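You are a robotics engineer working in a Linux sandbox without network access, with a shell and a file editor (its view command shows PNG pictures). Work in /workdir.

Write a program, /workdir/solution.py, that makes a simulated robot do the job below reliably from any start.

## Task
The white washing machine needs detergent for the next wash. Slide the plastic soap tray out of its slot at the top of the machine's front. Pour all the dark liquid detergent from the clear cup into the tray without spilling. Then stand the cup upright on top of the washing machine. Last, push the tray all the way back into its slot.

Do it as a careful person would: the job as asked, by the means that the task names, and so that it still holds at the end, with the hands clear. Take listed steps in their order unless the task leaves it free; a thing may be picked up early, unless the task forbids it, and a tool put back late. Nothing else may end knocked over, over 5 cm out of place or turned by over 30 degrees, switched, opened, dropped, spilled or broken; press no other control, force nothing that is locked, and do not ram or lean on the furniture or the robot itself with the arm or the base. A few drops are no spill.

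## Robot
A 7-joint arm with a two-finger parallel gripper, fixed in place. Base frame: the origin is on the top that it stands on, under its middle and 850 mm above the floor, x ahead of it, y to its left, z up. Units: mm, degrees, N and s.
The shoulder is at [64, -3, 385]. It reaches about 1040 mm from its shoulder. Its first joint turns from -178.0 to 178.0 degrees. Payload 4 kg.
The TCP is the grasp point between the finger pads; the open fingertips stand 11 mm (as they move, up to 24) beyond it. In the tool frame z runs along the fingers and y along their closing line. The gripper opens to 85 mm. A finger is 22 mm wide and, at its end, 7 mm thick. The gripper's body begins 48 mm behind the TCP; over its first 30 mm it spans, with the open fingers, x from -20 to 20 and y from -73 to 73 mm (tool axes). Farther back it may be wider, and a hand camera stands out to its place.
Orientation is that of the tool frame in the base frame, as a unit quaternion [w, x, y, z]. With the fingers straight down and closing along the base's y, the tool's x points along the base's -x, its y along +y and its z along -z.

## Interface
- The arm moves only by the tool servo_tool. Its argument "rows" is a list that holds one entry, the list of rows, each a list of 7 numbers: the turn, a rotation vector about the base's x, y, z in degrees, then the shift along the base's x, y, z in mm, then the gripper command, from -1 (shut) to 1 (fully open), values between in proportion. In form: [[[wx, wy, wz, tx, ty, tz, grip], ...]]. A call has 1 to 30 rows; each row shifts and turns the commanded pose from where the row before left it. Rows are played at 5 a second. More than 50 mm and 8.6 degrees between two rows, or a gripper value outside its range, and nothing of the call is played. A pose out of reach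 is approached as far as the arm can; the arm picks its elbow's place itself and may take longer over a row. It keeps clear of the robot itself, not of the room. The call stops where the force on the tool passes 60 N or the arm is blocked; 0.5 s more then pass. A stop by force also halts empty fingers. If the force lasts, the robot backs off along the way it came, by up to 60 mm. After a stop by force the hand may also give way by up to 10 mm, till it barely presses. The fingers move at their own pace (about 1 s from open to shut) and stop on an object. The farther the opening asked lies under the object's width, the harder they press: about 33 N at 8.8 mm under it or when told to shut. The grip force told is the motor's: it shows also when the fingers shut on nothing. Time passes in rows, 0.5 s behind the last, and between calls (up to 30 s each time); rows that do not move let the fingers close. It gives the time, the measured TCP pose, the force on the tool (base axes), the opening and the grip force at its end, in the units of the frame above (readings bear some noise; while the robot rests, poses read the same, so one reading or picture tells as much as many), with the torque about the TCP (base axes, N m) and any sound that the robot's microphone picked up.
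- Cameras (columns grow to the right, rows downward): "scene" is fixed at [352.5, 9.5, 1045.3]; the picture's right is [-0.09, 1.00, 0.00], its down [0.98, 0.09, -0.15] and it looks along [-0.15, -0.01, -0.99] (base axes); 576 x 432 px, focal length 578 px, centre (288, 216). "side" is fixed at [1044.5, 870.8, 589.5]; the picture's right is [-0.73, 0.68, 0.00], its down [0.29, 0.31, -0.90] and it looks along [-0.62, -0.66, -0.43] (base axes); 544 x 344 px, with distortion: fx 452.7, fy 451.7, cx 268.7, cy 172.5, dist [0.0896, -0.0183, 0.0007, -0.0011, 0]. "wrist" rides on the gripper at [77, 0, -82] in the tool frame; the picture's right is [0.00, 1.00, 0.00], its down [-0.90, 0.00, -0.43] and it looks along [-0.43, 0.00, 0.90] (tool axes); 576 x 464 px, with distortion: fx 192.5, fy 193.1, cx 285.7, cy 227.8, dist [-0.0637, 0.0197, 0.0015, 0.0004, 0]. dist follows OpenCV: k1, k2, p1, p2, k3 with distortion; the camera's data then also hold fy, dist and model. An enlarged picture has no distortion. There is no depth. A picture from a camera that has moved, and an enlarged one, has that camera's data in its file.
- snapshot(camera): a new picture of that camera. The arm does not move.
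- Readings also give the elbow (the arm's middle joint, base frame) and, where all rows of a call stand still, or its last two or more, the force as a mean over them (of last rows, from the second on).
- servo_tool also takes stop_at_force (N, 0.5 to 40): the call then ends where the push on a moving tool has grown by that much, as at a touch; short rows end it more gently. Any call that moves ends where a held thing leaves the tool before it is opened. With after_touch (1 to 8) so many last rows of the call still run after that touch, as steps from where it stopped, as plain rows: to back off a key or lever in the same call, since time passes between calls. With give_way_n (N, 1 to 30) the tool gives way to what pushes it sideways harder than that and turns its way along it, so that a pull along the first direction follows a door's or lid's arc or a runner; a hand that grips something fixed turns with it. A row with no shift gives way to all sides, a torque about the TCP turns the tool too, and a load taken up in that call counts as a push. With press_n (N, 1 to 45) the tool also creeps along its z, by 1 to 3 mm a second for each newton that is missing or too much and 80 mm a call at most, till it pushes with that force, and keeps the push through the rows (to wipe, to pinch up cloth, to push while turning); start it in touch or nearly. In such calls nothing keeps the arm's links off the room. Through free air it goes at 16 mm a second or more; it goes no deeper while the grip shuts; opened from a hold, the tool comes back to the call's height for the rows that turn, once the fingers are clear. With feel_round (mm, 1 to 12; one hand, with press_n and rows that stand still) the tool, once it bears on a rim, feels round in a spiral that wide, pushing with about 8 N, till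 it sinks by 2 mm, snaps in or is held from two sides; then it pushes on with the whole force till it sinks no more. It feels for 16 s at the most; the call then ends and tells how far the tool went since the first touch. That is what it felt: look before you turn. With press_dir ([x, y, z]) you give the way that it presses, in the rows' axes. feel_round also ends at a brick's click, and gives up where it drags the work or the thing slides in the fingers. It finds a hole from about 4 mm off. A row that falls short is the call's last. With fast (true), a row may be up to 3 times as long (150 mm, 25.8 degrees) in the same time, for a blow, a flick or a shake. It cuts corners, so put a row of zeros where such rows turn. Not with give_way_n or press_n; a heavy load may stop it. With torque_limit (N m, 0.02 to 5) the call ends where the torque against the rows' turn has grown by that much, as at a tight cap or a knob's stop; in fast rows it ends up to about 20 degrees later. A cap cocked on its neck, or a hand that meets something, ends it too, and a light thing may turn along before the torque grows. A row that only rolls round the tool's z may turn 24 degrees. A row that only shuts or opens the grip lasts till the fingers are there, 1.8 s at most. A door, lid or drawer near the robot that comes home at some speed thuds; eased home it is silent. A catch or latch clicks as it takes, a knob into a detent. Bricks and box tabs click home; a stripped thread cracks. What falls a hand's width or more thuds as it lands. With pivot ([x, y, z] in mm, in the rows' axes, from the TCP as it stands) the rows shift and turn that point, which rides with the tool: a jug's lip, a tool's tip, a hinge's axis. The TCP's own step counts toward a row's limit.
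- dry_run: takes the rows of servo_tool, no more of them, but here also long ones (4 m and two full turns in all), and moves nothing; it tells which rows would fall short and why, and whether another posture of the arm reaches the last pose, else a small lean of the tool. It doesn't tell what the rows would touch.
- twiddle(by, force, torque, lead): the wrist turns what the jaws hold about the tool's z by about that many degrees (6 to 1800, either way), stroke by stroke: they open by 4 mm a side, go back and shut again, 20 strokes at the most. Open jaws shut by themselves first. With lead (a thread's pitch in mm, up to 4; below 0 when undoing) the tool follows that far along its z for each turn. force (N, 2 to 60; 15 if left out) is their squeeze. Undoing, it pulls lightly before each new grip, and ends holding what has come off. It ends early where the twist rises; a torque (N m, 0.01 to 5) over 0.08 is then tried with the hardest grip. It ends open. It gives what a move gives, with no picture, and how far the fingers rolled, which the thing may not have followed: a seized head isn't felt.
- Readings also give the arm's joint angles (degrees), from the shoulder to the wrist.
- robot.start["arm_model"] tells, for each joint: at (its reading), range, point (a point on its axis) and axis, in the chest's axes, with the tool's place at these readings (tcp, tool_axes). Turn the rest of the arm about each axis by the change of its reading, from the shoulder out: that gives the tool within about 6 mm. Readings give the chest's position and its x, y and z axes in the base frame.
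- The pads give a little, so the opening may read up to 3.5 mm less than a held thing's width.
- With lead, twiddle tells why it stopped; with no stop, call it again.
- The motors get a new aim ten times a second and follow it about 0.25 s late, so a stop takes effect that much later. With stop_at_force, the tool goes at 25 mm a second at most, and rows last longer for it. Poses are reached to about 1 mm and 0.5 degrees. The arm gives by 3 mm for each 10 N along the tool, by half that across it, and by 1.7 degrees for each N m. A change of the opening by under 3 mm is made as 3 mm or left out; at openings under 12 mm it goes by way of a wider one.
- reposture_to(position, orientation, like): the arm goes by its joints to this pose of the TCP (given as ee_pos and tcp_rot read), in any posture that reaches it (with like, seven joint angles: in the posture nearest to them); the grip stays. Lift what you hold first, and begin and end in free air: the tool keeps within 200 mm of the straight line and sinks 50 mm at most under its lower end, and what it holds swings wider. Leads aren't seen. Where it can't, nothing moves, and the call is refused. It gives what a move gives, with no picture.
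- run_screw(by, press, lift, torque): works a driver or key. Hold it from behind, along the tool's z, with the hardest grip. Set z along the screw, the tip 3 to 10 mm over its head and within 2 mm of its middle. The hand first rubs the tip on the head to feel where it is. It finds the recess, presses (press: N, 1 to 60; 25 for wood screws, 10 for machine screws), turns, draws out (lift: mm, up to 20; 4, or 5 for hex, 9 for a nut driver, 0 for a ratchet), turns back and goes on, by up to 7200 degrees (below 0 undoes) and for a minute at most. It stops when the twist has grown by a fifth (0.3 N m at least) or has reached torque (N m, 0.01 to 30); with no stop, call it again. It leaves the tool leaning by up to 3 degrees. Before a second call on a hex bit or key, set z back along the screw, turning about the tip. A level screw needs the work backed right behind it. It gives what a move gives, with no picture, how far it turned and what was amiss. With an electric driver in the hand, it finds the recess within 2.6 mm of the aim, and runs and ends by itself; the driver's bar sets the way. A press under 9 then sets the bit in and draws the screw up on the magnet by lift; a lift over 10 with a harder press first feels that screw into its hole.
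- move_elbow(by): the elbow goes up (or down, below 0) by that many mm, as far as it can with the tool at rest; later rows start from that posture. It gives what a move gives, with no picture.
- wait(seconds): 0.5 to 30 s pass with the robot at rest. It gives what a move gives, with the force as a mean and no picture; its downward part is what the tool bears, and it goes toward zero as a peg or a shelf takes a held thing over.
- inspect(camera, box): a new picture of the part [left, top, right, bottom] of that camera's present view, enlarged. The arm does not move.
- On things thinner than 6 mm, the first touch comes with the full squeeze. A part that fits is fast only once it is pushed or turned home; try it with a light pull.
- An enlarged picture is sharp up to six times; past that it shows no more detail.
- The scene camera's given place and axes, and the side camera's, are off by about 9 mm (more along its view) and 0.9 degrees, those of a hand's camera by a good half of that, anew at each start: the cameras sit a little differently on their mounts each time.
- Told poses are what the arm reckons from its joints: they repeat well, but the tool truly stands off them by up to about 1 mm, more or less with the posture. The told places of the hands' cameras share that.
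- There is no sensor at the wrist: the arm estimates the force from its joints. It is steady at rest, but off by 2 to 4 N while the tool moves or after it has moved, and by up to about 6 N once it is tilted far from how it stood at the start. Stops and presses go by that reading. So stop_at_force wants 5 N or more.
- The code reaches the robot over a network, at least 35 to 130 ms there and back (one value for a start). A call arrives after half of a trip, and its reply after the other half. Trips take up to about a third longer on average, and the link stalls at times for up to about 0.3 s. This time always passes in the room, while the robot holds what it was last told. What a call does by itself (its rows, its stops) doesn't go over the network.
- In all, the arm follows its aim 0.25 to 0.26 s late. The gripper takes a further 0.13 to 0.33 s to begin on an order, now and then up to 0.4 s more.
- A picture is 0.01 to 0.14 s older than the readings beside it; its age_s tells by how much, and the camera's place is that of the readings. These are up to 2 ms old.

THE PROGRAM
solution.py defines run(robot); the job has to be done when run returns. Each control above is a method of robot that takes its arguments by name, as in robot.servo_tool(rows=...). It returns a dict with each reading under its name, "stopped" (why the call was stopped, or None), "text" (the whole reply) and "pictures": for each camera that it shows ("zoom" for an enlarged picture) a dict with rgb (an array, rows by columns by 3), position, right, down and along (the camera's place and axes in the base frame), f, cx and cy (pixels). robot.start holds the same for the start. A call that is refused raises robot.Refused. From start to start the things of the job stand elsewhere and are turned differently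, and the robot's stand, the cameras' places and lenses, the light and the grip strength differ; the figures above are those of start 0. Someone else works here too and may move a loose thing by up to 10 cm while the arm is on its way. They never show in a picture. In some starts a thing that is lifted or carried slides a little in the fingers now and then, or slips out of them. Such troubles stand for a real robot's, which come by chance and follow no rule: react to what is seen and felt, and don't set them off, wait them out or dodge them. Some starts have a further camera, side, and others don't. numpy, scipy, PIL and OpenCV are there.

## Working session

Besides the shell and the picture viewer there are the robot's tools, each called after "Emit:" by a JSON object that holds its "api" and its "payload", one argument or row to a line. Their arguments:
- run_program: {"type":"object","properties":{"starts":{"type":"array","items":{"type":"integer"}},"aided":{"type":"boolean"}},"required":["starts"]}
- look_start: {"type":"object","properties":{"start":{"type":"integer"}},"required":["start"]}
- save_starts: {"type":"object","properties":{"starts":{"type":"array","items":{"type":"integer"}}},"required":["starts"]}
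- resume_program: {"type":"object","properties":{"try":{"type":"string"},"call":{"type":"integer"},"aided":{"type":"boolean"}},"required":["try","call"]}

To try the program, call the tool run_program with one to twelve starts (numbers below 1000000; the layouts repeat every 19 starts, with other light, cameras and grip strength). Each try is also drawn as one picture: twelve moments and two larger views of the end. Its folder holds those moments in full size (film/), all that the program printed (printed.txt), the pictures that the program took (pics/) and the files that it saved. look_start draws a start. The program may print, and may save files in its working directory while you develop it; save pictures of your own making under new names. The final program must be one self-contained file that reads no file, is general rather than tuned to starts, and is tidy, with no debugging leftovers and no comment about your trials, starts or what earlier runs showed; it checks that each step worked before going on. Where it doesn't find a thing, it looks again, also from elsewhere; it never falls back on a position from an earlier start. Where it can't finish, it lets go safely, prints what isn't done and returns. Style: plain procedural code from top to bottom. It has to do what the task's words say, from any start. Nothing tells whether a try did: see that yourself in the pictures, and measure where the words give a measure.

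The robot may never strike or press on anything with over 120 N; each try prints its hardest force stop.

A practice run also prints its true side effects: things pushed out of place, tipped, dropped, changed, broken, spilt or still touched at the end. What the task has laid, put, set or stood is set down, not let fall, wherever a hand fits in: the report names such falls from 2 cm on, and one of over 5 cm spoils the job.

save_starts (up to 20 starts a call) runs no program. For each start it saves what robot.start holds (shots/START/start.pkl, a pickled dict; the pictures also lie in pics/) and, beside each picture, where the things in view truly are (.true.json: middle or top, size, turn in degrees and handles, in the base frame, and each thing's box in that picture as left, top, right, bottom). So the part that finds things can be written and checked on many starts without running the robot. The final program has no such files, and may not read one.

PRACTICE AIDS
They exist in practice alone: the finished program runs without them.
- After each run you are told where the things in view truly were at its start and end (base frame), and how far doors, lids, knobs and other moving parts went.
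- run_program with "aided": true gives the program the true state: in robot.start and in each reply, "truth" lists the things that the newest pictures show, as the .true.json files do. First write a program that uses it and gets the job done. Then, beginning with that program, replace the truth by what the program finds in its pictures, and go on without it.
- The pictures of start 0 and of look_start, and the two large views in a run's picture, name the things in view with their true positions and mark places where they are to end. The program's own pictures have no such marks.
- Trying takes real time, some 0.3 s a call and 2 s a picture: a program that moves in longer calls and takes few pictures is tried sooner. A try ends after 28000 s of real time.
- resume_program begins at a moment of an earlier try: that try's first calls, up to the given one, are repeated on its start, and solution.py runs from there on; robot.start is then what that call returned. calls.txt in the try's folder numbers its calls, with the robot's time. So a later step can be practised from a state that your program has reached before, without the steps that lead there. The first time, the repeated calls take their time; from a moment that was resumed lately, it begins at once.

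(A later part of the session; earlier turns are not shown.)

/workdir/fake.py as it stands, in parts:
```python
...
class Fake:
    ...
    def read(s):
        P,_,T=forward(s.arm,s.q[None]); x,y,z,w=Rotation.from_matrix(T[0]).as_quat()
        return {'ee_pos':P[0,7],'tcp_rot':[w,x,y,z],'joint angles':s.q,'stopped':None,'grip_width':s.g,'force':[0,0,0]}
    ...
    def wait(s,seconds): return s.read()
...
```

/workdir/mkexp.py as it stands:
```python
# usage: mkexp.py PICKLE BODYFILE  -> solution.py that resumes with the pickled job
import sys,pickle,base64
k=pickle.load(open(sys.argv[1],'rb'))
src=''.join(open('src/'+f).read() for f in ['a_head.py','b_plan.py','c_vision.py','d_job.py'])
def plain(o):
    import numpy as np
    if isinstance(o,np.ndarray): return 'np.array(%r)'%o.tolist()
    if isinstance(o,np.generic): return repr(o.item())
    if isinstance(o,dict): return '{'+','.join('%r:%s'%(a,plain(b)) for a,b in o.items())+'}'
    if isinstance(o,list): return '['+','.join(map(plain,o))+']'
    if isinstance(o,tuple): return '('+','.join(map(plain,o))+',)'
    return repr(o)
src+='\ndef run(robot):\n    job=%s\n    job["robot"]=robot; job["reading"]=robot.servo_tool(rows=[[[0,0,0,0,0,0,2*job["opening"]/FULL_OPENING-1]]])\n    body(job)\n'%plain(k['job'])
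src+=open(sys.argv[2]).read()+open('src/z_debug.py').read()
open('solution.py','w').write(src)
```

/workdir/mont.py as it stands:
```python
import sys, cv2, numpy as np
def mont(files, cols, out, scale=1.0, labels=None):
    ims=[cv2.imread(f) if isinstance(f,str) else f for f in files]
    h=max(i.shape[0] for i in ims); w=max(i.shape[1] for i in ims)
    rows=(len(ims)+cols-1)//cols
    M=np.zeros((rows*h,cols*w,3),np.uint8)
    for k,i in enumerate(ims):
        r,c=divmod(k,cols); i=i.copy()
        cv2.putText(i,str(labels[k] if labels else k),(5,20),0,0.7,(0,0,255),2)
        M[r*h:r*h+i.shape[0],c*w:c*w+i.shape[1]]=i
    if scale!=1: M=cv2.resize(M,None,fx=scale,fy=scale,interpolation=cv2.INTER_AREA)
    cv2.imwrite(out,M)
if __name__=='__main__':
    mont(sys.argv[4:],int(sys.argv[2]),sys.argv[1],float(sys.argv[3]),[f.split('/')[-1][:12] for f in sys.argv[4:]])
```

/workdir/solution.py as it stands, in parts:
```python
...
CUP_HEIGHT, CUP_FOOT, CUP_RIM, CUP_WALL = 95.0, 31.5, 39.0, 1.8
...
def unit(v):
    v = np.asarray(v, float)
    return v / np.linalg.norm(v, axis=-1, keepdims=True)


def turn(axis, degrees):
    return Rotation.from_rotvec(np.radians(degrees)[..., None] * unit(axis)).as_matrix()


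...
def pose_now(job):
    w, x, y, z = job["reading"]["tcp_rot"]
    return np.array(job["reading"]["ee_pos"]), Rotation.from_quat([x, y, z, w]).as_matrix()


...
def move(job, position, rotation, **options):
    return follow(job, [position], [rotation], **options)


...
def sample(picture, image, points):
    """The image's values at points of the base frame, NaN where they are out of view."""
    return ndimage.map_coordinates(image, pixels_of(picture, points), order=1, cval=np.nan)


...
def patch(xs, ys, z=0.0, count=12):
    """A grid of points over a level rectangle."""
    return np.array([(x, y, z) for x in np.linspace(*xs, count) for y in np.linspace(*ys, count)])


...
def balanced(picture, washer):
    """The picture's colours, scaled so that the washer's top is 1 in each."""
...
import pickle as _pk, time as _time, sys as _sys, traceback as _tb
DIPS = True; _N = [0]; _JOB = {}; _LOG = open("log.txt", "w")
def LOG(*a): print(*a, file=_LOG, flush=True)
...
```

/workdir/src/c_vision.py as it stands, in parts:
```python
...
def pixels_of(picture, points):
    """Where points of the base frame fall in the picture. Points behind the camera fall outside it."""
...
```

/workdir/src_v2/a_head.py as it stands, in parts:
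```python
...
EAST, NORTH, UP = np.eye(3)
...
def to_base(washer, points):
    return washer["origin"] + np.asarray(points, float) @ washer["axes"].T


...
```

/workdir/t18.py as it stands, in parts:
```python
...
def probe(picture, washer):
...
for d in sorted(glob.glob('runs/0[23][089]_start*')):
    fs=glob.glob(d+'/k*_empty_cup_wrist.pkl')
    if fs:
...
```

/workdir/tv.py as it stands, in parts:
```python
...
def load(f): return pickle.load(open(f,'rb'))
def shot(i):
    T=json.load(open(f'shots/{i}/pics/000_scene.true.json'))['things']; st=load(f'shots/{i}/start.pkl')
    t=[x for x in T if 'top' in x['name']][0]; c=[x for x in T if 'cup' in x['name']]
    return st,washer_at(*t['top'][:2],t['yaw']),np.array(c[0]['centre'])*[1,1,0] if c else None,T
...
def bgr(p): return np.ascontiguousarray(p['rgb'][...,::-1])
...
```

Emit:
{"api": "run_program", "payload": {
  "starts": [190,191,192,193,194,195,196,198,201,206,207,208]
}}

```text
start 190: the program ran to its end; ended at 230 s after 103 calls; force stops 0; side effects: none; picture: runs/035_start190/film.png
truly, at the start (base frame, mm): apron washer soap drawer middle [366.0, 93.0, -80.0], slid to 0.0 (shut 0.0, open 200.0); blending cup middle [440.0, -266.0, 48.0], turned -2.0 degrees; apron washer top top [180.0, -105.0, 0.0], turned 180.0 degrees; apron dryer start button middle [545.0, 196.0, -89.0], slid to -0.0 (shut 0.0, open 2.0); apron dryer power button middle [650.0, 196.0, -89.0], slid to -0.0 (shut 0.0, open 2.0); apron washer program dial middle [185.0, 184.0, -73.0], turned to -0.0 degrees (shut 0.0, open 315.0)
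truly, at the end (base frame, mm): apron washer soap drawer middle [366.0, 93.0, -80.0], slid to 0.0 (shut 0.0, open 200.0); blending cup middle [212.0, -49.0, 48.0], turned -31.0 degrees; apron washer top top [180.0, -105.0, 0.0], turned 180.0 degrees; apron washer program dial middle [185.0, 184.0, -73.0], turned to -0.0 degrees (shut 0.0, open 315.0); apron dryer start button middle [545.0, 196.0, -89.0], slid to -0.0 (shut 0.0, open 2.0); apron dryer power button middle [650.0, 196.0, -89.0], slid to -0.0 (shut 0.0, open 2.0)
truly, parts that move: apron washer soap drawer slides from 0 (shut) to 200 (open) mm: 0 at the start, 0 to 200 on the way, 0 at the end; apron dryer start button slides from 0 (shut) to 2 (open) mm: -0 at the start, -0 to -0 on the way, -0 at the end; apron dryer power button slides from 0 (shut) to 2 (open) mm: -0 at the start, -0 to -0 on the way, -0 at the end; apron washer program dial turns from 0 (shut) to 315 (open) degrees: -0 at the start, -0 to -0 on the way, -0 at the end; apron washer power button slides from 0 (shut) to 2 (open) mm: -0 at the start, -0 to -0 on the way, -0 at the end; apron dryer program dial turns from 0 (shut) to 315 (open) degrees: -0 at the start, -0 to -0 on the way, -0 at the end; apron washer door turns from 0 (shut) to 130 (open) degrees: 0 at the start, 0 to 0 on the way, 0 at the end; apron washer start button slides from 0 (shut) to 2 (open) mm: -0 at the start, -0 to -0 on the way, -0 at the end
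The detergent is in the tray, the cup stands on the washer and the tray is shut.

start 191: the program ran to its end; ended at 239 s after 106 calls; force stops 0; side effects: none; picture: runs/035_start191/film.png
truly, at the start (base frame, mm): apron washer soap drawer middle [408.0, 277.0, -80.0], slid to 0.0 (shut 0.0, open 200.0); blending cup middle [497.0, 438.0, 48.0], turned -97.0 degrees; apron washer top top [399.0, 548.0, 0.0], turned 45.0 degrees
truly, at the end (base frame, mm): apron washer soap drawer middle [408.0, 277.0, -80.0], slid to 0.0 (shut 0.0, open 200.0); blending cup middle [290.0, 444.0, 48.0], turned -65.0 degrees; apron washer top top [399.0, 548.0, 0.0], turned 45.0 degrees; apron washer program dial middle [601.0, 340.0, -73.0], turned to -0.0 degrees (shut 0.0, open 315.0); sponge middle [509.0, 622.0, 16.0]; apron washer power button middle [704.0, 455.0, -89.0], slid to -0.0 (shut 0.0, open 2.0)
truly, parts that move: apron washer soap drawer slides from 0 (shut) to 200 (open) mm: 0 at the start, 0 to 200 on the way, 0 at the end; apron washer program dial turns from 0 (shut) to 315 (open) degrees: -0 at the start, -0 to -0 on the way, -0 at the end; apron dryer power button slides from 0 (shut) to 2 (open) mm: -0 at the start, -0 to -0 on the way, -0 at the end; apron washer power button slides from 0 (shut) to 2 (open) mm: -0 at the start, -0 to -0 on the way, -0 at the end; apron washer door turns from 0 (shut) to 130 (open) degrees: 0 at the start, 0 to 0 on the way, 0 at the end; apron dryer program dial turns from 0 (shut) to 315 (open) degrees: -0 at the start, -0 to -0 on the way, -0 at the end; apron dryer start button slides from 0 (shut) to 2 (open) mm: -0 at the start, -0 to -0 on the way, -0 at the end; apron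 washer start button slides from 0 (shut) to 2 (open) mm: -0 at the start, -0 to -0 on the way, -0 at the end
The detergent is in the tray, the cup stands on the washer and the tray is shut.

start 192: the program ran to its end; ended at 281 s after 140 calls; force stops 0; side effects: none; picture: runs/035_start192/film.png
truly, at the start (base frame, mm): apron washer soap drawer middle [408.0, 348.0, -80.0], slid to 0.0 (shut 0.0, open 200.0); blending cup middle [527.0, 506.0, 48.0], turned -69.0 degrees; apron washer top top [400.0, 619.0, 0.0], turned 45.0 degrees; apron dryer start button middle [354.0, 148.0, -89.0], slid to -0.0 (shut 0.0, open 2.0); apron dryer power button middle [280.0, 73.0, -89.0], slid to -0.0 (shut 0.0, open 2.0); apron dryer program dial middle [176.0, -42.0, -73.0], turned to -0.0 degrees (shut 0.0, open 315.0)
truly, at the end (base frame, mm): apron washer soap drawer middle [408.0, 348.0, -80.0], slid to 0.0 (shut 0.0, open 200.0); blending cup middle [291.0, 515.0, 48.0], turned -65.0 degrees; apron washer top top [400.0, 619.0, 0.0], turned 45.0 degrees; apron washer program dial middle [601.0, 411.0, -73.0], turned to -0.0 degrees (shut 0.0, open 315.0); apron dryer start button middle [354.0, 148.0, -89.0], slid to -0.0 (shut 0.0, open 2.0); sponge middle [424.0, 706.0, 16.0]; apron dryer power button middle [280.0, 73.0, -89.0], slid to -0.0 (shut 0.0, open 2.0); apron washer power button middle [704.0, 526.0, -89.0], slid to -0.0 (shut 0.0, open 2.0)
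truly, parts that move: apron washer soap drawer slides from 0 (shut) to 200 (open) mm: 0 at the start, 0 to 200 on the way, 0 at the end; apron dryer start button slides from 0 (shut) to 2 (open) mm: -0 at the start, -0 to -0 on the way, -0 at the end; apron dryer power button slides from 0 (shut) to 2 (open) mm: -0 at the start, -0 to -0 on the way, -0 at the end; apron dryer program dial turns from 0 (shut) to 315 (open) degrees: -0 at the start, -0 to -0 on the way, -0 at the end; apron washer program dial turns from 0 (shut) to 315 (open) degrees: -0 at the start, -0 to -0 on the way, -0 at the end; apron washer power button slides from 0 (shut) to 2 (open) mm: -0 at the start, -0 to -0 on the way, -0 at the end; apron washer start button slides from 0 (shut) to 2 (open) mm: -0 at the start, -0 to -0 on the way, -0 at the end; apron washer door turns from 0 (shut) to 130 (open) degrees: 0 at the start, 0 to 0 on the way, 0 at the end
The detergent is in the tray, the cup stands on the washer and the tray is shut.

start 193: the program ran to its end; ended at 241 s after 106 calls; force stops 0; side effects: none; picture: runs/035_start193/film.png
truly, at the start (base frame, mm): apron washer soap drawer middle [479.0, 277.0, -80.0], slid to 0.0 (shut 0.0, open 200.0); blending cup middle [395.0, 316.0, 48.0], turned -100.0 degrees; apron washer top top [470.0, 548.0, 0.0], turned 45.0 degrees; paint rag middle [108.0, 458.0, 590.0], its own corners [[41.0, 372.0, 448.0], [194.0, 523.0, 445.0], [165.0, 551.0, 504.0], [15.0, 394.0, 505.0]], 11% lying open
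truly, at the end (base frame, mm): apron washer soap drawer middle [479.0, 277.0, -80.0], slid to 0.0 (shut 0.0, open 200.0); blending cup middle [368.0, 528.0, 48.0], turned -115.0 degrees; apron washer top top [470.0, 548.0, 0.0], turned 45.0 degrees; apron washer program dial middle [671.0, 340.0, -73.0], turned to -0.0 degrees (shut 0.0, open 315.0); apron dryer start button middle [425.0, 77.0, -89.0], slid to -0.0 (shut 0.0, open 2.0); sponge middle [609.0, 593.0, 16.0]; apron dryer power button middle [351.0, 3.0, -89.0], slid to -0.0 (shut 0.0, open 2.0); apron washer power button middle [775.0, 455.0, -89.0], slid to -0.0 (shut 0.0, open 2.0)
truly, parts that move: apron washer soap drawer slides from 0 (shut) to 200 (open) mm: 0 at the start, 0 to 200 on the way, 0 at the end; apron dryer start button slides from 0 (shut) to 2 (open) mm: -0 at the start, -0 to -0 on the way, -0 at the end; apron washer program dial turns from 0 (shut) to 315 (open) degrees: -0 at the start, -0 to -0 on the way, -0 at the end; apron dryer power button slides from 0 (shut) to 2 (open) mm: -0 at the start, -0 to -0 on the way, -0 at the end; apron washer power button slides from 0 (shut) to 2 (open) mm: -0 at the start, -0 to -0 on the way, -0 at the end; apron washer start button slides from 0 (shut) to 2 (open) mm: -0 at the start, -0 to -0 on the way, -0 at the end; apron washer door turns from 0 (shut) to 130 (open) degrees: 0 at the start, 0 to 0 on the way, 0 at the end; apron dryer program dial turns from 0 (shut) to 315 (open) degrees: -0 at the start, -0 to -0 on the way, -0 at the end
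The detergent is in the tray, the cup stands on the washer and the tray is shut.

start 194: the program ran to its end; ended at 237 s after 107 calls; force stops 0; side effects: none; picture: runs/035_start194/film.png
truly, at the start (base frame, mm): apron washer soap drawer middle [444.0, 242.0, -80.0], slid to 0.0 (shut 0.0, open 200.0); blending cup middle [388.0, 490.0, 48.0], turned 91.0 degrees; apron washer top top [435.0, 513.0, 0.0], turned 45.0 degrees; apron washer program dial middle [636.0, 305.0, -73.0], turned to -0.0 degrees (shut 0.0, open 315.0); sponge middle [554.0, 578.0, 16.0]; apron washer power button middle [740.0, 420.0, -89.0], slid to -0.0 (shut 0.0, open 2.0)
truly, at the end (base frame, mm): apron washer soap drawer middle [444.0, 242.0, -80.0], slid to 0.0 (shut 0.0, open 200.0); blending cup middle [282.0, 531.0, 48.0], turned 86.0 degrees; apron washer top top [435.0, 513.0, 0.0], turned 45.0 degrees; apron washer program dial middle [636.0, 305.0, -73.0], turned to -0.0 degrees (shut 0.0, open 315.0); apron dryer start button middle [390.0, 42.0, -89.0], slid to -0.0 (shut 0.0, open 2.0); sponge middle [554.0, 578.0, 16.0]; apron dryer power button middle [316.0, -33.0, -89.0], slid to -0.0 (shut 0.0, open 2.0); apron washer power button middle [740.0, 420.0, -89.0], slid to -0.0 (shut 0.0, open 2.0)
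truly, parts that move: apron washer soap drawer slides from 0 (shut) to 200 (open) mm: 0 at the start, 0 to 200 on the way, 0 at the end; apron washer program dial turns from 0 (shut) to 315 (open) degrees: -0 at the start, -0 to -0 on the way, -0 at the end; apron washer power button slides from 0 (shut) to 2 (open) mm: -0 at the start, -0 to -0 on the way, -0 at the end; apron dryer start button slides from 0 (shut) to 2 (open) mm: -0 at the start, -0 to -0 on the way, -0 at the end; apron dryer power button slides from 0 (shut) to 2 (open) mm: -0 at the start, -0 to -0 on the way, -0 at the end; apron washer start button slides from 0 (shut) to 2 (open) mm: -0 at the start, -0 to -0 on the way, -0 at the end; apron washer door turns from 0 (shut) to 130 (open) degrees: 0 at the start, 0 to 0 on the way, 0 at the end; apron dryer program dial turns from 0 (shut) to 315 (open) degrees: -0 at the start, -0 to -0 on the way, -0 at the end
The detergent is in the tray, the cup stands on the washer and the tray is shut.

start 195: the program ran to its end; ended at 237 s after 106 calls; force stops 0; side effects: none; picture: runs/035_start195/film.png
truly, at the start (base frame, mm): apron washer soap drawer middle [534.0, -143.0, -80.0], slid to 0.0 (shut 0.0, open 200.0); blending cup middle [523.0, -168.0, 48.0], turned 13.0 degrees; apron washer top top [720.0, 55.0, 0.0], turned 0.0 degrees; apron washer program dial middle [715.0, -235.0, -73.0], turned to -0.0 degrees (shut 0.0, open 315.0); apron dryer start button middle [355.0, -246.0, -89.0], slid to -0.0 (shut 0.0, open 2.0); apron dryer power button middle [250.0, -246.0, -89.0], slid to -0.0 (shut 0.0, open 2.0)
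truly, at the end (base frame, mm): apron washer soap drawer middle [534.0, -143.0, -80.0], slid to 0.0 (shut 0.0, open 200.0); blending cup middle [631.0, 57.0, 48.0], turned 25.0 degrees; apron washer top top [720.0, 55.0, 0.0], turned 0.0 degrees; apron washer program dial middle [715.0, -235.0, -73.0], turned to -0.0 degrees (shut 0.0, open 315.0); apron dryer start button middle [355.0, -246.0, -89.0], slid to -0.0 (shut 0.0, open 2.0); apron dryer power button middle [250.0, -246.0, -89.0], slid to -0.0 (shut 0.0, open 2.0)
truly, parts that move: apron washer soap drawer slides from 0 (shut) to 200 (open) mm: 0 at the start, 0 to 200 on the way, 0 at the end; apron washer program dial turns from 0 (shut) to 315 (open) degrees: -0 at the start, -0 to -0 on the way, -0 at the end; apron dryer start button slides from 0 (shut) to 2 (open) mm: -0 at the start, -0 to -0 on the way, -0 at the end; apron dryer power button slides from 0 (shut) to 2 (open) mm: -0 at the start, -0 to -0 on the way, -0 at the end; apron dryer program dial turns from 0 (shut) to 315 (open) degrees: -0 at the start, -0 to -0 on the way, -0 at the end; apron washer door turns from 0 (shut) to 130 (open) degrees: 0 at the start, 0 to 0 on the way, 0 at the end; apron washer power button slides from 0 (shut) to 2 (open) mm: -0 at the start, -0 to -0 on the way, -0 at the end
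The detergent is in the tray, the cup stands on the washer and the tray is shut.

start 196: the program ran to its end; ended at 243 s after 106 calls; force stops 0; side effects: none; picture: runs/035_start196/film.png
truly, at the start (base frame, mm): apron washer soap drawer middle [444.0, 312.0, -80.0], slid to 0.0 (shut 0.0, open 200.0); blending cup middle [215.0, 585.0, 48.0], turned 171.0 degrees; apron washer top top [435.0, 583.0, 0.0], turned 45.0 degrees; apron washer program dial middle [636.0, 375.0, -73.0], turned to -0.0 degrees (shut 0.0, open 315.0)
truly, at the end (base frame, mm): apron washer soap drawer middle [444.0, 312.0, -80.0], slid to 0.0 (shut 0.0, open 200.0); blending cup middle [457.0, 606.0, 48.0], turned 108.0 degrees; apron washer top top [435.0, 583.0, 0.0], turned 45.0 degrees; apron washer program dial middle [636.0, 375.0, -73.0], turned to -0.0 degrees (shut 0.0, open 315.0)
truly, parts that move: apron washer soap drawer slides from 0 (shut) to 200 (open) mm: 0 at the start, 0 to 200 on the way, 0 at the end; apron washer program dial turns from 0 (shut) to 315 (open) degrees: -0 at the start, -0 to -0 on the way, -0 at the end; apron dryer program dial turns from 0 (shut) to 315 (open) degrees: -0 at the start, -0 to -0 on the way, -0 at the end; apron washer door turns from 0 (shut) to 130 (open) degrees: 0 at the start, 0 to 0 on the way, 0 at the end; apron dryer start button slides from 0 (shut) to 2 (open) mm: -0 at the start, -0 to -0 on the way, -0 at the end; apron dryer power button slides from 0 (shut) to 2 (open) mm: -0 at the start, -0 to -0 on the way, -0 at the end; apron washer power button slides from 0 (shut) to 2 (open) mm: -0 at the start, -0 to -0 on the way, -0 at the end; apron washer start button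 slides from 0 (shut) to 2 (open) mm: -0 at the start, -0 to -0 on the way, -0 at the end
The detergent is in the tray, the cup stands on the washer and the tray is shut.

start 198: the program ran to its end; ended at 239 s after 107 calls; force stops 0; side effects: none; picture: runs/035_start198/film.png
truly, at the start (base frame, mm): apron washer soap drawer middle [373.0, 312.0, -80.0], slid to 0.0 (shut 0.0, open 200.0); blending cup middle [252.0, 400.0, 48.0], turned 28.0 degrees; apron washer top top [364.0, 583.0, 0.0], turned 45.0 degrees; apron dryer start button middle [319.0, 112.0, -89.0], slid to -0.0 (shut 0.0, open 2.0)
truly, at the end (base frame, mm): apron washer soap drawer middle [373.0, 312.0, -80.0], slid to 0.0 (shut 0.0, open 200.0); blending cup middle [218.0, 608.0, 48.0], turned 25.0 degrees; apron washer top top [364.0, 583.0, 0.0], turned 45.0 degrees; apron washer program dial middle [565.0, 375.0, -73.0], turned to -0.0 degrees (shut 0.0, open 315.0); apron dryer start button middle [319.0, 112.0, -89.0], slid to -0.0 (shut 0.0, open 2.0); sponge middle [483.0, 648.0, 16.0]; apron dryer power button middle [245.0, 38.0, -89.0], slid to -0.0 (shut 0.0, open 2.0); apron washer power button middle [669.0, 491.0, -89.0], slid to -0.0 (shut 0.0, open 2.0)
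truly, parts that move: apron washer soap drawer slides from 0 (shut) to 200 (open) mm: 0 at the start, 0 to 200 on the way, 0 at the end; apron dryer start button slides from 0 (shut) to 2 (open) mm: -0 at the start, -0 to -0 on the way, -0 at the end; apron dryer power button slides from 0 (shut) to 2 (open) mm: -0 at the start, -0 to -0 on the way, -0 at the end; apron washer program dial turns from 0 (shut) to 315 (open) degrees: -0 at the start, -0 to -0 on the way, -0 at the end; apron washer power button slides from 0 (shut) to 2 (open) mm: -0 at the start, -0 to -0 on the way, -0 at the end; apron washer start button slides from 0 (shut) to 2 (open) mm: -0 at the start, -0 to -0 on the way, -0 at the end; apron washer door turns from 0 (shut) to 130 (open) degrees: 0 at the start, 0 to 0 on the way, 0 at the end; apron dryer program dial turns from 0 (shut) to 315 (open) degrees: -0 at the start, -0 to -0 on the way, -0 at the end
The detergent is in the tray, the cup stands on the washer and the tray is shut.

start 201: the program ran to its end; ended at 258 s after 122 calls; force stops 0; side effects: none; picture: runs/035_start201/film.png
truly, at the start (base frame, mm): apron washer soap drawer middle [193.0, 324.0, -80.0], slid to 0.0 (shut 0.0, open 200.0); blending cup middle [301.0, 165.0, 48.0], turned 97.0 degrees; apron washer top top [202.0, 53.0, 0.0], turned -135.0 degrees; apron washer program dial middle [0.0, 261.0, -73.0], turned to -0.0 degrees (shut 0.0, open 315.0); sponge middle [173.0, -39.0, 16.0]
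truly, at the end (base frame, mm): apron washer soap drawer middle [193.0, 324.0, -80.0], slid to 0.0 (shut 0.0, open 200.0); blending cup middle [304.0, 156.0, 48.0], turned 73.0 degrees; apron washer top top [202.0, 53.0, 0.0], turned -135.0 degrees; apron washer program dial middle [0.0, 261.0, -73.0], turned to -0.0 degrees (shut 0.0, open 315.0); sponge middle [173.0, -39.0, 16.0]
truly, parts that move: apron washer soap drawer slides from 0 (shut) to 200 (open) mm: 0 at the start, 0 to 200 on the way, 0 at the end; apron washer program dial turns from 0 (shut) to 315 (open) degrees: -0 at the start, -0 to -0 on the way, -0 at the end; apron washer door turns from 0 (shut) to 130 (open) degrees: 0 at the start, 0 to 0 on the way, 0 at the end; apron dryer program dial turns from 0 (shut) to 315 (open) degrees: -0 at the start, -0 to -0 on the way, -0 at the end; apron washer power button slides from 0 (shut) to 2 (open) mm: -0 at the start, -0 to -0 on the way, -0 at the end; apron dryer start button slides from 0 (shut) to 2 (open) mm: -0 at the start, -0 to -0 on the way, -0 at the end; apron dryer power button slides from 0 (shut) to 2 (open) mm: -0 at the start, -0 to -0 on the way, -0 at the end; apron washer start button slides from 0 (shut) to 2 (open) mm: -0 at the start, -0 to -0 on the way, -0 at the end
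The detergent is in the tray, the cup stands on the washer and the tray is shut.

start 206: the program ran to its end; ended at 238 s after 107 calls; force stops 0; side effects: none; picture: runs/035_start206/film.png
truly, at the start (base frame, mm): apron washer soap drawer middle [479.0, 277.0, -80.0], slid to 0.0 (shut 0.0, open 200.0); blending cup middle [582.0, 562.0, 48.0], turned 106.0 degrees; apron washer top top [470.0, 548.0, 0.0], turned 45.0 degrees; apron washer program dial middle [671.0, 340.0, -73.0], turned to -0.0 degrees (shut 0.0, open 315.0)
truly, at the end (base frame, mm): apron washer soap drawer middle [479.0, 277.0, -80.0], slid to 0.0 (shut 0.0, open 200.0); blending cup middle [577.0, 485.0, 48.0], turned 71.0 degrees; apron washer top top [470.0, 548.0, 0.0], turned 45.0 degrees; apron washer program dial middle [671.0, 340.0, -73.0], turned to -0.0 degrees (shut 0.0, open 315.0)
truly, parts that move: apron washer soap drawer slides from 0 (shut) to 200 (open) mm: 0 at the start, 0 to 200 on the way, 0 at the end; apron washer program dial turns from 0 (shut) to 315 (open) degrees: -0 at the start, -0 to -0 on the way, -0 at the end; apron washer door turns from 0 (shut) to 130 (open) degrees: 0 at the start, 0 to 0 on the way, 0 at the end; apron dryer program dial turns from 0 (shut) to 315 (open) degrees: -0 at the start, -0 to -0 on the way, -0 at the end; apron dryer start button slides from 0 (shut) to 2 (open) mm: -0 at the start, -0 to -0 on the way, -0 at the end; apron dryer power button slides from 0 (shut) to 2 (open) mm: -0 at the start, -0 to -0 on the way, -0 at the end; apron washer power button slides from 0 (shut) to 2 (open) mm: -0 at the start, -0 to -0 on the way, -0 at the end; apron washer start button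 slides from 0 (shut) to 2 (open) mm: -0 at the start, -0 to -0 on the way, -0 at the end
The detergent is in the tray, the cup stands on the washer and the tray is shut.

start 207: the program ran to its end; ended at 262 s after 124 calls; force stops 0; side effects: none; picture: runs/035_start207/film.png
truly, at the start (base frame, mm): apron washer soap drawer middle [373.0, 312.0, -80.0], slid to 0.0 (shut 0.0, open 200.0); blending cup middle [333.0, 548.0, 48.0], turned -147.0 degrees; apron washer top top [364.0, 583.0, 0.0], turned 45.0 degrees; sponge middle [396.0, 679.0, 16.0]
truly, at the end (base frame, mm): apron washer soap drawer middle [373.0, 312.0, -80.0], slid to 0.0 (shut 0.0, open 200.0); blending cup middle [341.0, 396.0, 48.0], turned -141.0 degrees; apron washer top top [364.0, 583.0, 0.0], turned 45.0 degrees; apron washer program dial middle [565.0, 375.0, -73.0], turned to -0.0 degrees (shut 0.0, open 315.0); apron dryer start button middle [319.0, 112.0, -89.0], slid to -0.0 (shut 0.0, open 2.0); sponge middle [396.0, 679.0, 16.0]; apron dryer power button middle [245.0, 38.0, -89.0], slid to -0.0 (shut 0.0, open 2.0); apron washer power button middle [669.0, 491.0, -89.0], slid to -0.0 (shut 0.0, open 2.0)
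truly, parts that move: apron washer soap drawer slides from 0 (shut) to 200 (open) mm: 0 at the start, 0 to 200 on the way, 0 at the end; apron dryer start button slides from 0 (shut) to 2 (open) mm: -0 at the start, -0 to -0 on the way, -0 at the end; apron washer program dial turns from 0 (shut) to 315 (open) degrees: -0 at the start, -0 to -0 on the way, -0 at the end; apron dryer power button slides from 0 (shut) to 2 (open) mm: -0 at the start, -0 to -0 on the way, -0 at the end; apron washer power button slides from 0 (shut) to 2 (open) mm: -0 at the start, -0 to -0 on the way, -0 at the end; apron washer start button slides from 0 (shut) to 2 (open) mm: -0 at the start, -0 to -0 on the way, -0 at the end; apron dryer program dial turns from 0 (shut) to 315 (open) degrees: -0 at the start, -0 to -0 on the way, -0 at the end; apron washer door turns from 0 (shut) to 130 (open) degrees: 0 at the start, 0 to 0 on the way, 0 at the end
The detergent is in the tray, the cup stands on the washer and the tray is shut.

start 208: the program ran to its end; ended at 235 s after 105 calls; force stops 0; side effects: none; picture: runs/035_start208/film.png
truly, at the start (base frame, mm): apron washer soap drawer middle [534.0, -93.0, -80.0], slid to 0.0 (shut 0.0, open 200.0); blending cup middle [895.0, -33.0, 48.0], turned -84.0 degrees; apron washer top top [720.0, 105.0, 0.0], turned 0.0 degrees; apron dryer start button middle [355.0, -196.0, -89.0], slid to -0.0 (shut 0.0, open 2.0); apron dryer power button middle [250.0, -196.0, -89.0], slid to -0.0 (shut 0.0, open 2.0); apron dryer program dial middle [95.0, -204.0, -73.0], turned to -0.0 degrees (shut 0.0, open 315.0)
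truly, at the end (base frame, mm): apron washer soap drawer middle [534.0, -93.0, -80.0], slid to 0.0 (shut 0.0, open 200.0); blending cup middle [688.0, 106.0, 48.0], turned -40.0 degrees; apron washer top top [720.0, 105.0, 0.0], turned 0.0 degrees; apron washer program dial middle [715.0, -185.0, -73.0], turned to -0.0 degrees (shut 0.0, open 315.0); apron dryer start button middle [355.0, -196.0, -89.0], slid to -0.0 (shut 0.0, open 2.0); apron washer power button middle [870.0, -177.0, -89.0], slid to -0.0 (shut 0.0, open 2.0)
truly, parts that move: apron washer soap drawer slides from 0 (shut) to 200 (open) mm: 0 at the start, 0 to 200 on the way, 0 at the end; apron dryer start button slides from 0 (shut) to 2 (open) mm: -0 at the start, -0 to -0 on the way, -0 at the end; apron dryer power button slides from 0 (shut) to 2 (open) mm: -0 at the start, -0 to -0 on the way, -0 at the end; apron dryer program dial turns from 0 (shut) to 315 (open) degrees: -0 at the start, -0 to -0 on the way, -0 at the end; apron washer program dial turns from 0 (shut) to 315 (open) degrees: -0 at the start, -0 to -0 on the way, -0 at the end; apron washer power button slides from 0 (shut) to 2 (open) mm: -0 at the start, -0 to -0 on the way, -0 at the end; apron washer door turns from 0 (shut) to 130 (open) degrees: 0 at the start, 0 to 0 on the way, 0 at the end; apron washer start button slides from 0 (shut) to 2 (open) mm: -0 at the start, -0 to -0 on the way, -0 at the end
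The detergent is in the tray, the cup stands on the washer and the tray is shut.
```

```bash
cd /workdir && for s in 192 207; do echo == $s; grep "   > \|stopped\|left the" runs/035_start$s/log.txt | grep -v "route\|guesses\|offset" | sed -E 's/ q\[[^]]*\]//; s/ F\[[^]]*\]//' | cut -c1-130; done; python3 - <<'E'
exec(open('tv.py').read())
ims=[]
D=sorted(glob.glob('runs/035_start*'))
for d in D:
    k=load(sorted(glob.glob(d+'/k*_check_cup_wrist.pkl'))[0]); p=k['pic']; r,c=pixels_of(p,k['job']['cup']+40*UP); r,c=int(r),int(c)
    im=cv2.copyMakeBorder(bgr(p),80,80,80,80,0)[r+10:r+150,c+10:c+150]
    im=cv2.resize(im,(170,170),interpolation=cv2.INTER_CUBIC); cv2.putText(im,d.split('start')[1],(45,20),0,.6,(0,0,255),2); ims.append(im)
for d in D:
    k=load(sorted(glob.glob(d+'/k*_measure_tray_wrist.pkl'))[-2]); p=k['pic']; r,c=pixels_of(p,to_base(k['job']['washer'],(-190,-370,-70))); r,c=int(r),int(c)
    im=cv2.copyMakeBorder(bgr(p),80,80,80,80,0)[r-10:r+170,c-10:c+170]
    im=cv2.resize(im,(170,170),interpolation=cv2.INTER_CUBIC); cv2.putText(im,d.split('start')[1],(45,20),0,.6,(0,0,255),2); ims.append(im)
mont(ims,6,'v/a.png')
E
```

```text
== 192
   > fit_washer ([395.8, 622.5], 45.35, 0.77)
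   > fit_tray (75.5, 0.75)
#35 84.4 open_tray/draw_tray_out servo p[-231.9, -452.2, -21.7] w0.0/20.7 stopped in row 19: the force on the tool changed by as m
   > fit_tray (200.5, 0.63)
   > cup_in ([535.1, 522.1], [26.5, -169.7])
   > go_before_cup [93.0, 7.0]
   > cup_in ([527.2, 506.9], [10.0, -174.8])
   > cup_in ([526.7, 507.6], [10.2, -173.9])
   > cup_in ([526.4, 507.5], [10.0, -173.8])
   > cup_in None
   > cup_in ([535.3, 522.2], [26.6, -169.8])
   > go_before_cup [93.0, 7.0]
   > cup_in ([527.4, 506.6], [10.0, -175.2])
   > cup_in ([526.9, 507.6], [10.3, -174.1])
   > cup_in ([526.5, 507.4], [10.0, -174.0])
   > cup_in None
   > cup_in ([535.0, 522.2], [26.5, -169.6])
   > go_before_cup [93.0, 7.0]
   > cup_in ([527.4, 507.4], [10.6, -174.5])
   > cup_in ([526.5, 507.8], [10.3, -173.7])
   > cup_in ([526.7, 507.2], [10.0, -174.3])
   > cup_in ([526.3, 509.1], [11.0, -172.7])
#112 223.8 stand_cup/put_down servo p[-149.6, -0.1, 73.8] w76.3/7.2 stopped in row 10: the force on the tool changed by as much as
   > cup_in None
   > empty_cup_in (0.81, ([290.3, 517.8], 0))
   > fit_tray (200.5, 0.64)
   > blueness 0.31
#133 269.4 shut_tray/push_tray_home servo p[-198.1, -305.4, -37.6] w0.0/24.4 stopped in row 21: the force on the tool changed by a
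   > fit_tray (1.0, 0.61)
== 207
   > fit_washer ([366.8, 586.5], 44.46, 0.75)
   > fit_tray (71.0, 0.76)
#35 85.3 open_tray/draw_tray_out servo p[-231.4, -451.2, -21.0] w0.0/31.3 stopped in row 19: the force on the tool changed by as m
   > fit_tray (198.5, 0.56)
   > cup_in ([334.2, 524.4], [-66.8, -21.5])
   > go_before_cup [107.0, 7.0]
   > cup_in ([330.3, 547.1], [-53.6, -2.5])
   > cup_in ([330.8, 547.5], [-53.0, -2.6])
   > cup_in ([331.5, 547.7], [-52.4, -2.9])
   > cup_in None
   > cup_in ([334.4, 523.8], [-67.1, -22.0])
   > go_before_cup [107.0, 7.0]
   > cup_in ([330.2, 547.3], [-53.6, -2.3])
   > cup_in ([330.8, 547.7], [-52.9, -2.5])
   > cup_in ([331.5, 547.5], [-52.6, -3.1])
   > cup_in ([331.9, 547.7], [-52.1, -3.2])
#97 206.6 stand_cup/put_down servo p[-152.5, -116.8, 73.7] w75.2/10.6 stopped in row 10: the force on the tool changed by as much 
   > cup_in None
   > empty_cup_in (0.86, ([337.4, 399.9], 5))
   > fit_tray (198.5, 0.56)
   > blueness 0.31
#118 251.6 shut_tray/push_tray_home servo p[-192.5, -303.7, -36.5] w0.0/33.2 stopped in row 21: the force on the tool changed by a
   > fit_tray (-1.0, 0.65)
```

View /workdir/v/a.png

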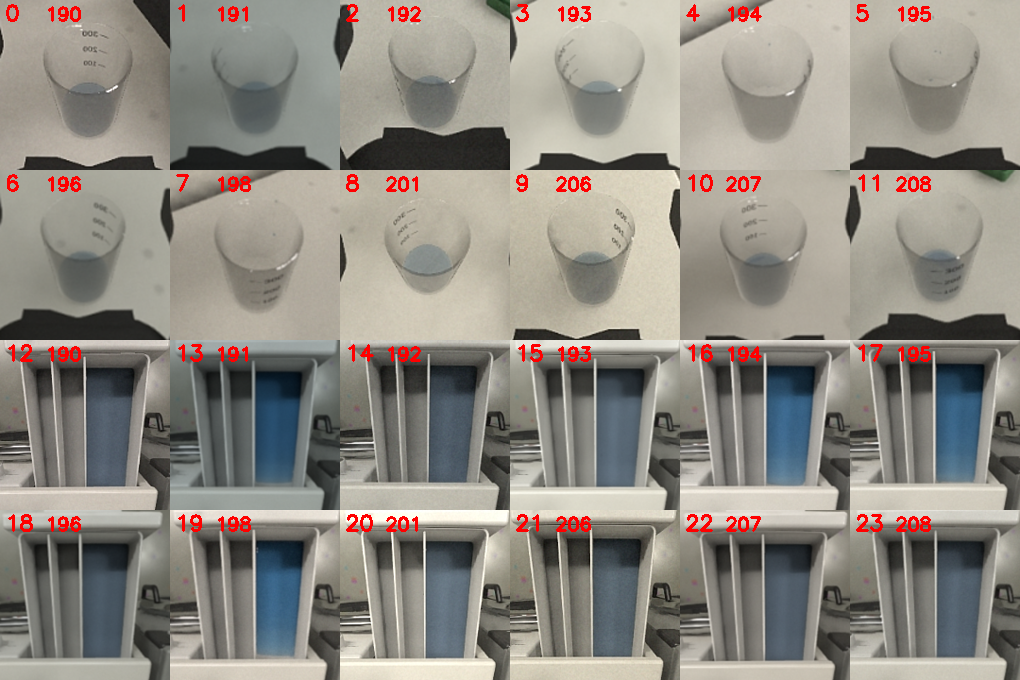

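```bash
cd /workdir && cat > t19.py <<'E'
exec(open('t18.py').read().split("for d in")[0])
for s in (192,207,190,191):
    for f in sorted(glob.glob(f'runs/035_start{s}/k*_take_cup_wrist.pkl'))[:4]:
        k=load(f); p=k['pic']; W=k['job']['washer']; col=balanced(p,W); c=shot(s%19)[2]
        pts=c+patch((-15,15),(-15,15),15); v=[round(float(np.nanmedian(sample(p,col[...,i],pts))),2) for i in range(3)]
        print(s,f[-24:-19],probe(p,W),v)
for d in sorted(glob.glob('runs/035_start*')):
    k=load(glob.glob(d+'/k*_empty_cup_wrist.pkl')[0]); p=k['pic']; col=balanced(p,k['job']['washer']); pts=k['job']['cup']+patch((-15,15),(-15,15),3)
    print(d[-3:],[round(float(np.nanmedian(sample(p,col[...,i],pts))),2) for i in range(3)],end=' ')
E
python3 t19.py
cat > e5.py <<'E'
def body(job):
    from PIL import Image
    P, T = job["aim"]; held = job["held"]; n = [0]
    axis = T @ held["axes"][:, 2]; k = unit(np.cross(UP, axis)); down = np.cross(k, axis)
    lip = P + T @ held["foot"] + CUP_HEIGHT * axis + CUP_RIM * down
    def at(tilt, up=0, **kw):
        R = turn(k, tilt - 122); move(job, lip + R @ (P - lip) + up * UP, R @ T, **kw)
    def zoom():
        z = job["robot"].inspect(camera="wrist", box=[195, 165, 375, 310])["pictures"]["zoom"]; n[0] += 1
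        Image.fromarray(z["rgb"]).save(f"zz{n[0]}.png"); _pk.dump((z, pose_now(job), held), open(f"zz{n[0]}.pkl", "wb"))
    zoom()
    at(87, 20, swing=4); at(45, 70, swing=4); job["robot"].wait(seconds=10); zoom()
    at(87, 20, swing=4); at(122, swing=4); job["robot"].wait(seconds=3); zoom()
    at(87, 10, swing=4); job["robot"].wait(seconds=1); at(122, swing=7); job["robot"].wait(seconds=3); zoom()
    at(140, 5, swing=2); job["robot"].wait(seconds=15); zoom()
    at(87, 20, swing=4); at(45, 70, swing=4); job["robot"].wait(seconds=5); zoom()
E
python3 mkexp.py $(ls runs/035_start190/k*_pour_wrist.pkl) e5.py; sed -i 's/DIPS = True/DIPS = False/' solution.py; grep -n wait runs/035_start190/calls.txt
```

```text
192 /k005 [{'q': 0.74, 'level': 26, 'surf': 0.92, 'green': 0.42}] [0.42, 0.43, 0.49]
192 /k006 [{'q': 0.84, 'level': 25, 'surf': 1.0, 'green': 0.35}] [0.32, 0.33, 0.47]
192 /k007 [{'q': 0.76, 'level': 26, 'surf': 1.0, 'green': 0.38}] [0.38, 0.39, 0.49]
192 /k008 [{'q': 0.5, 'level': 26, 'surf': 0.33, 'green': 0.44}] [0.44, 0.44, 0.48]
207 /k005 [{'q': 0.78, 'level': 21, 'surf': 1.0, 'green': 0.41}] [0.39, 0.4, 0.49]
207 /k006 [{'q': 0.81, 'level': 20, 'surf': 1.0, 'green': 0.36}] [0.34, 0.36, 0.5]
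207 /k007 [{'q': 0.7, 'level': 21, 'surf': 0.99, 'green': 0.41}] [0.39, 0.4, 0.5]
207 /k008 [{'q': 0.52, 'level': 20, 'surf': 0.62, 'green': 0.32}] [0.18, 0.23, 0.41]
190 /k005 [{'q': 0.75, 'level': 24, 'surf': 0.98, 'green': 0.46}] [0.45, 0.46, 0.53]
190 /k006 [{'q': 0.72, 'level': 24, 'surf': 1.0, 'green': 0.42}] [0.4, 0.42, 0.54]
190 /k007 [{'q': 0.65, 'level': 24, 'surf': 0.99, 'green': 0.46}] [0.45, 0.46, 0.55]
190 /k008 [{'q': 0.5, 'level': 25, 'surf': 0.58, 'green': 0.39}] [0.38, 0.39, 0.46]
191 /k005 [{'q': 0.77, 'level': 22, 'surf': 0.99, 'green': 0.4}] [0.38, 0.4, 0.48]
191 /k006 [{'q': 0.82, 'level': 21, 'surf': 1.0, 'green': 0.35}] [0.33, 0.35, 0.49]
191 /k007 [{'q': 0.72, 'level': 22, 'surf': 1.0, 'green': 0.4}] [0.38, 0.4, 0.5]
191 /k008 [{'q': 0.52, 'level': 22, 'surf': 0.44, 'green': 0.47}] [0.48, 0.48, 0.52]
190 [0.66, 0.68, 0.7] 191 [0.55, 0.57, 0.59] 192 [0.57, 0.59, 0.61] 193 [0.56, 0.58, 0.6] 194 [0.67, 0.67, 0.66] 195 [0.66, 0.65, 0.65] 196 [0.54, 0.56, 0.58] 198 [0.67, 0.67, 0.67] 201 [0.7, 0.75, 0.81] 206 [0.56, 0.58, 0.6] 207 [0.57, 0.59, 0.6] 208 [0.57, 0.59, 0.61] 65:65 148.5 s wait
```

```bash
cd /workdir && ls && cat final.sh build.sh && wc -l src/* && cat e5.py
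```

```text
build.sh
ctl.py
e1.py
e2.py
e3.py
e4.py
e5.py
exp.py
fake.py
final.sh
grid.py
kin0.py
lg.sh
lib0.py
log.txt
mkexp.py
mont.py
pics
runs
shots
show.py
solution.py
src
src_v1
src_v2
start0
t1.py
t10.py
t11.py
t12.py
t13.py
t14.py
t15.py
t16.py
t17.py
t18.py
t19.py
t2.py
t3.py
t4.py
t5.py
t6.py
tv.py
v
cat src/{a_head,b_plan,c_vision,d_job}.py > solution.py
cat src/{a_head,b_plan,c_vision,d_job,z_debug}.py > solution.py
  128 src/a_head.py
  252 src/b_plan.py
   28 src/c_truth.py
  248 src/c_vision.py
  511 src/d_job.py
  316 src/old_d_job.txt
   27 src/x_exp.py
   62 src/z_debug.py
 1572 total
def body(job):
    from PIL import Image
    P, T = job["aim"]; held = job["held"]; n = [0]
    axis = T @ held["axes"][:, 2]; k = unit(np.cross(UP, axis)); down = np.cross(k, axis)
    lip = P + T @ held["foot"] + CUP_HEIGHT * axis + CUP_RIM * down
    def at(tilt, up=0, **kw):
        R = turn(k, tilt - 122); move(job, lip + R @ (P - lip) + up * UP, R @ T, **kw)
    def zoom():
        z = job["robot"].inspect(camera="wrist", box=[195, 165, 375, 310])["pictures"]["zoom"]; n[0] += 1
        Image.fromarray(z["rgb"]).save(f"zz{n[0]}.png"); _pk.dump((z, pose_now(job), held), open(f"zz{n[0]}.pkl", "wb"))
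    zoom()
    at(87, 20, swing=4); at(45, 70, swing=4); job["robot"].wait(seconds=10); zoom()
    at(87, 20, swing=4); at(122, swing=4); job["robot"].wait(seconds=3); zoom()
    at(87, 10, swing=4); job["robot"].wait(seconds=1); at(122, swing=7); job["robot"].wait(seconds=3); zoom()
    at(140, 5, swing=2); job["robot"].wait(seconds=15); zoom()
    at(87, 20, swing=4); at(45, 70, swing=4); job["robot"].wait(seconds=5); zoom()
```

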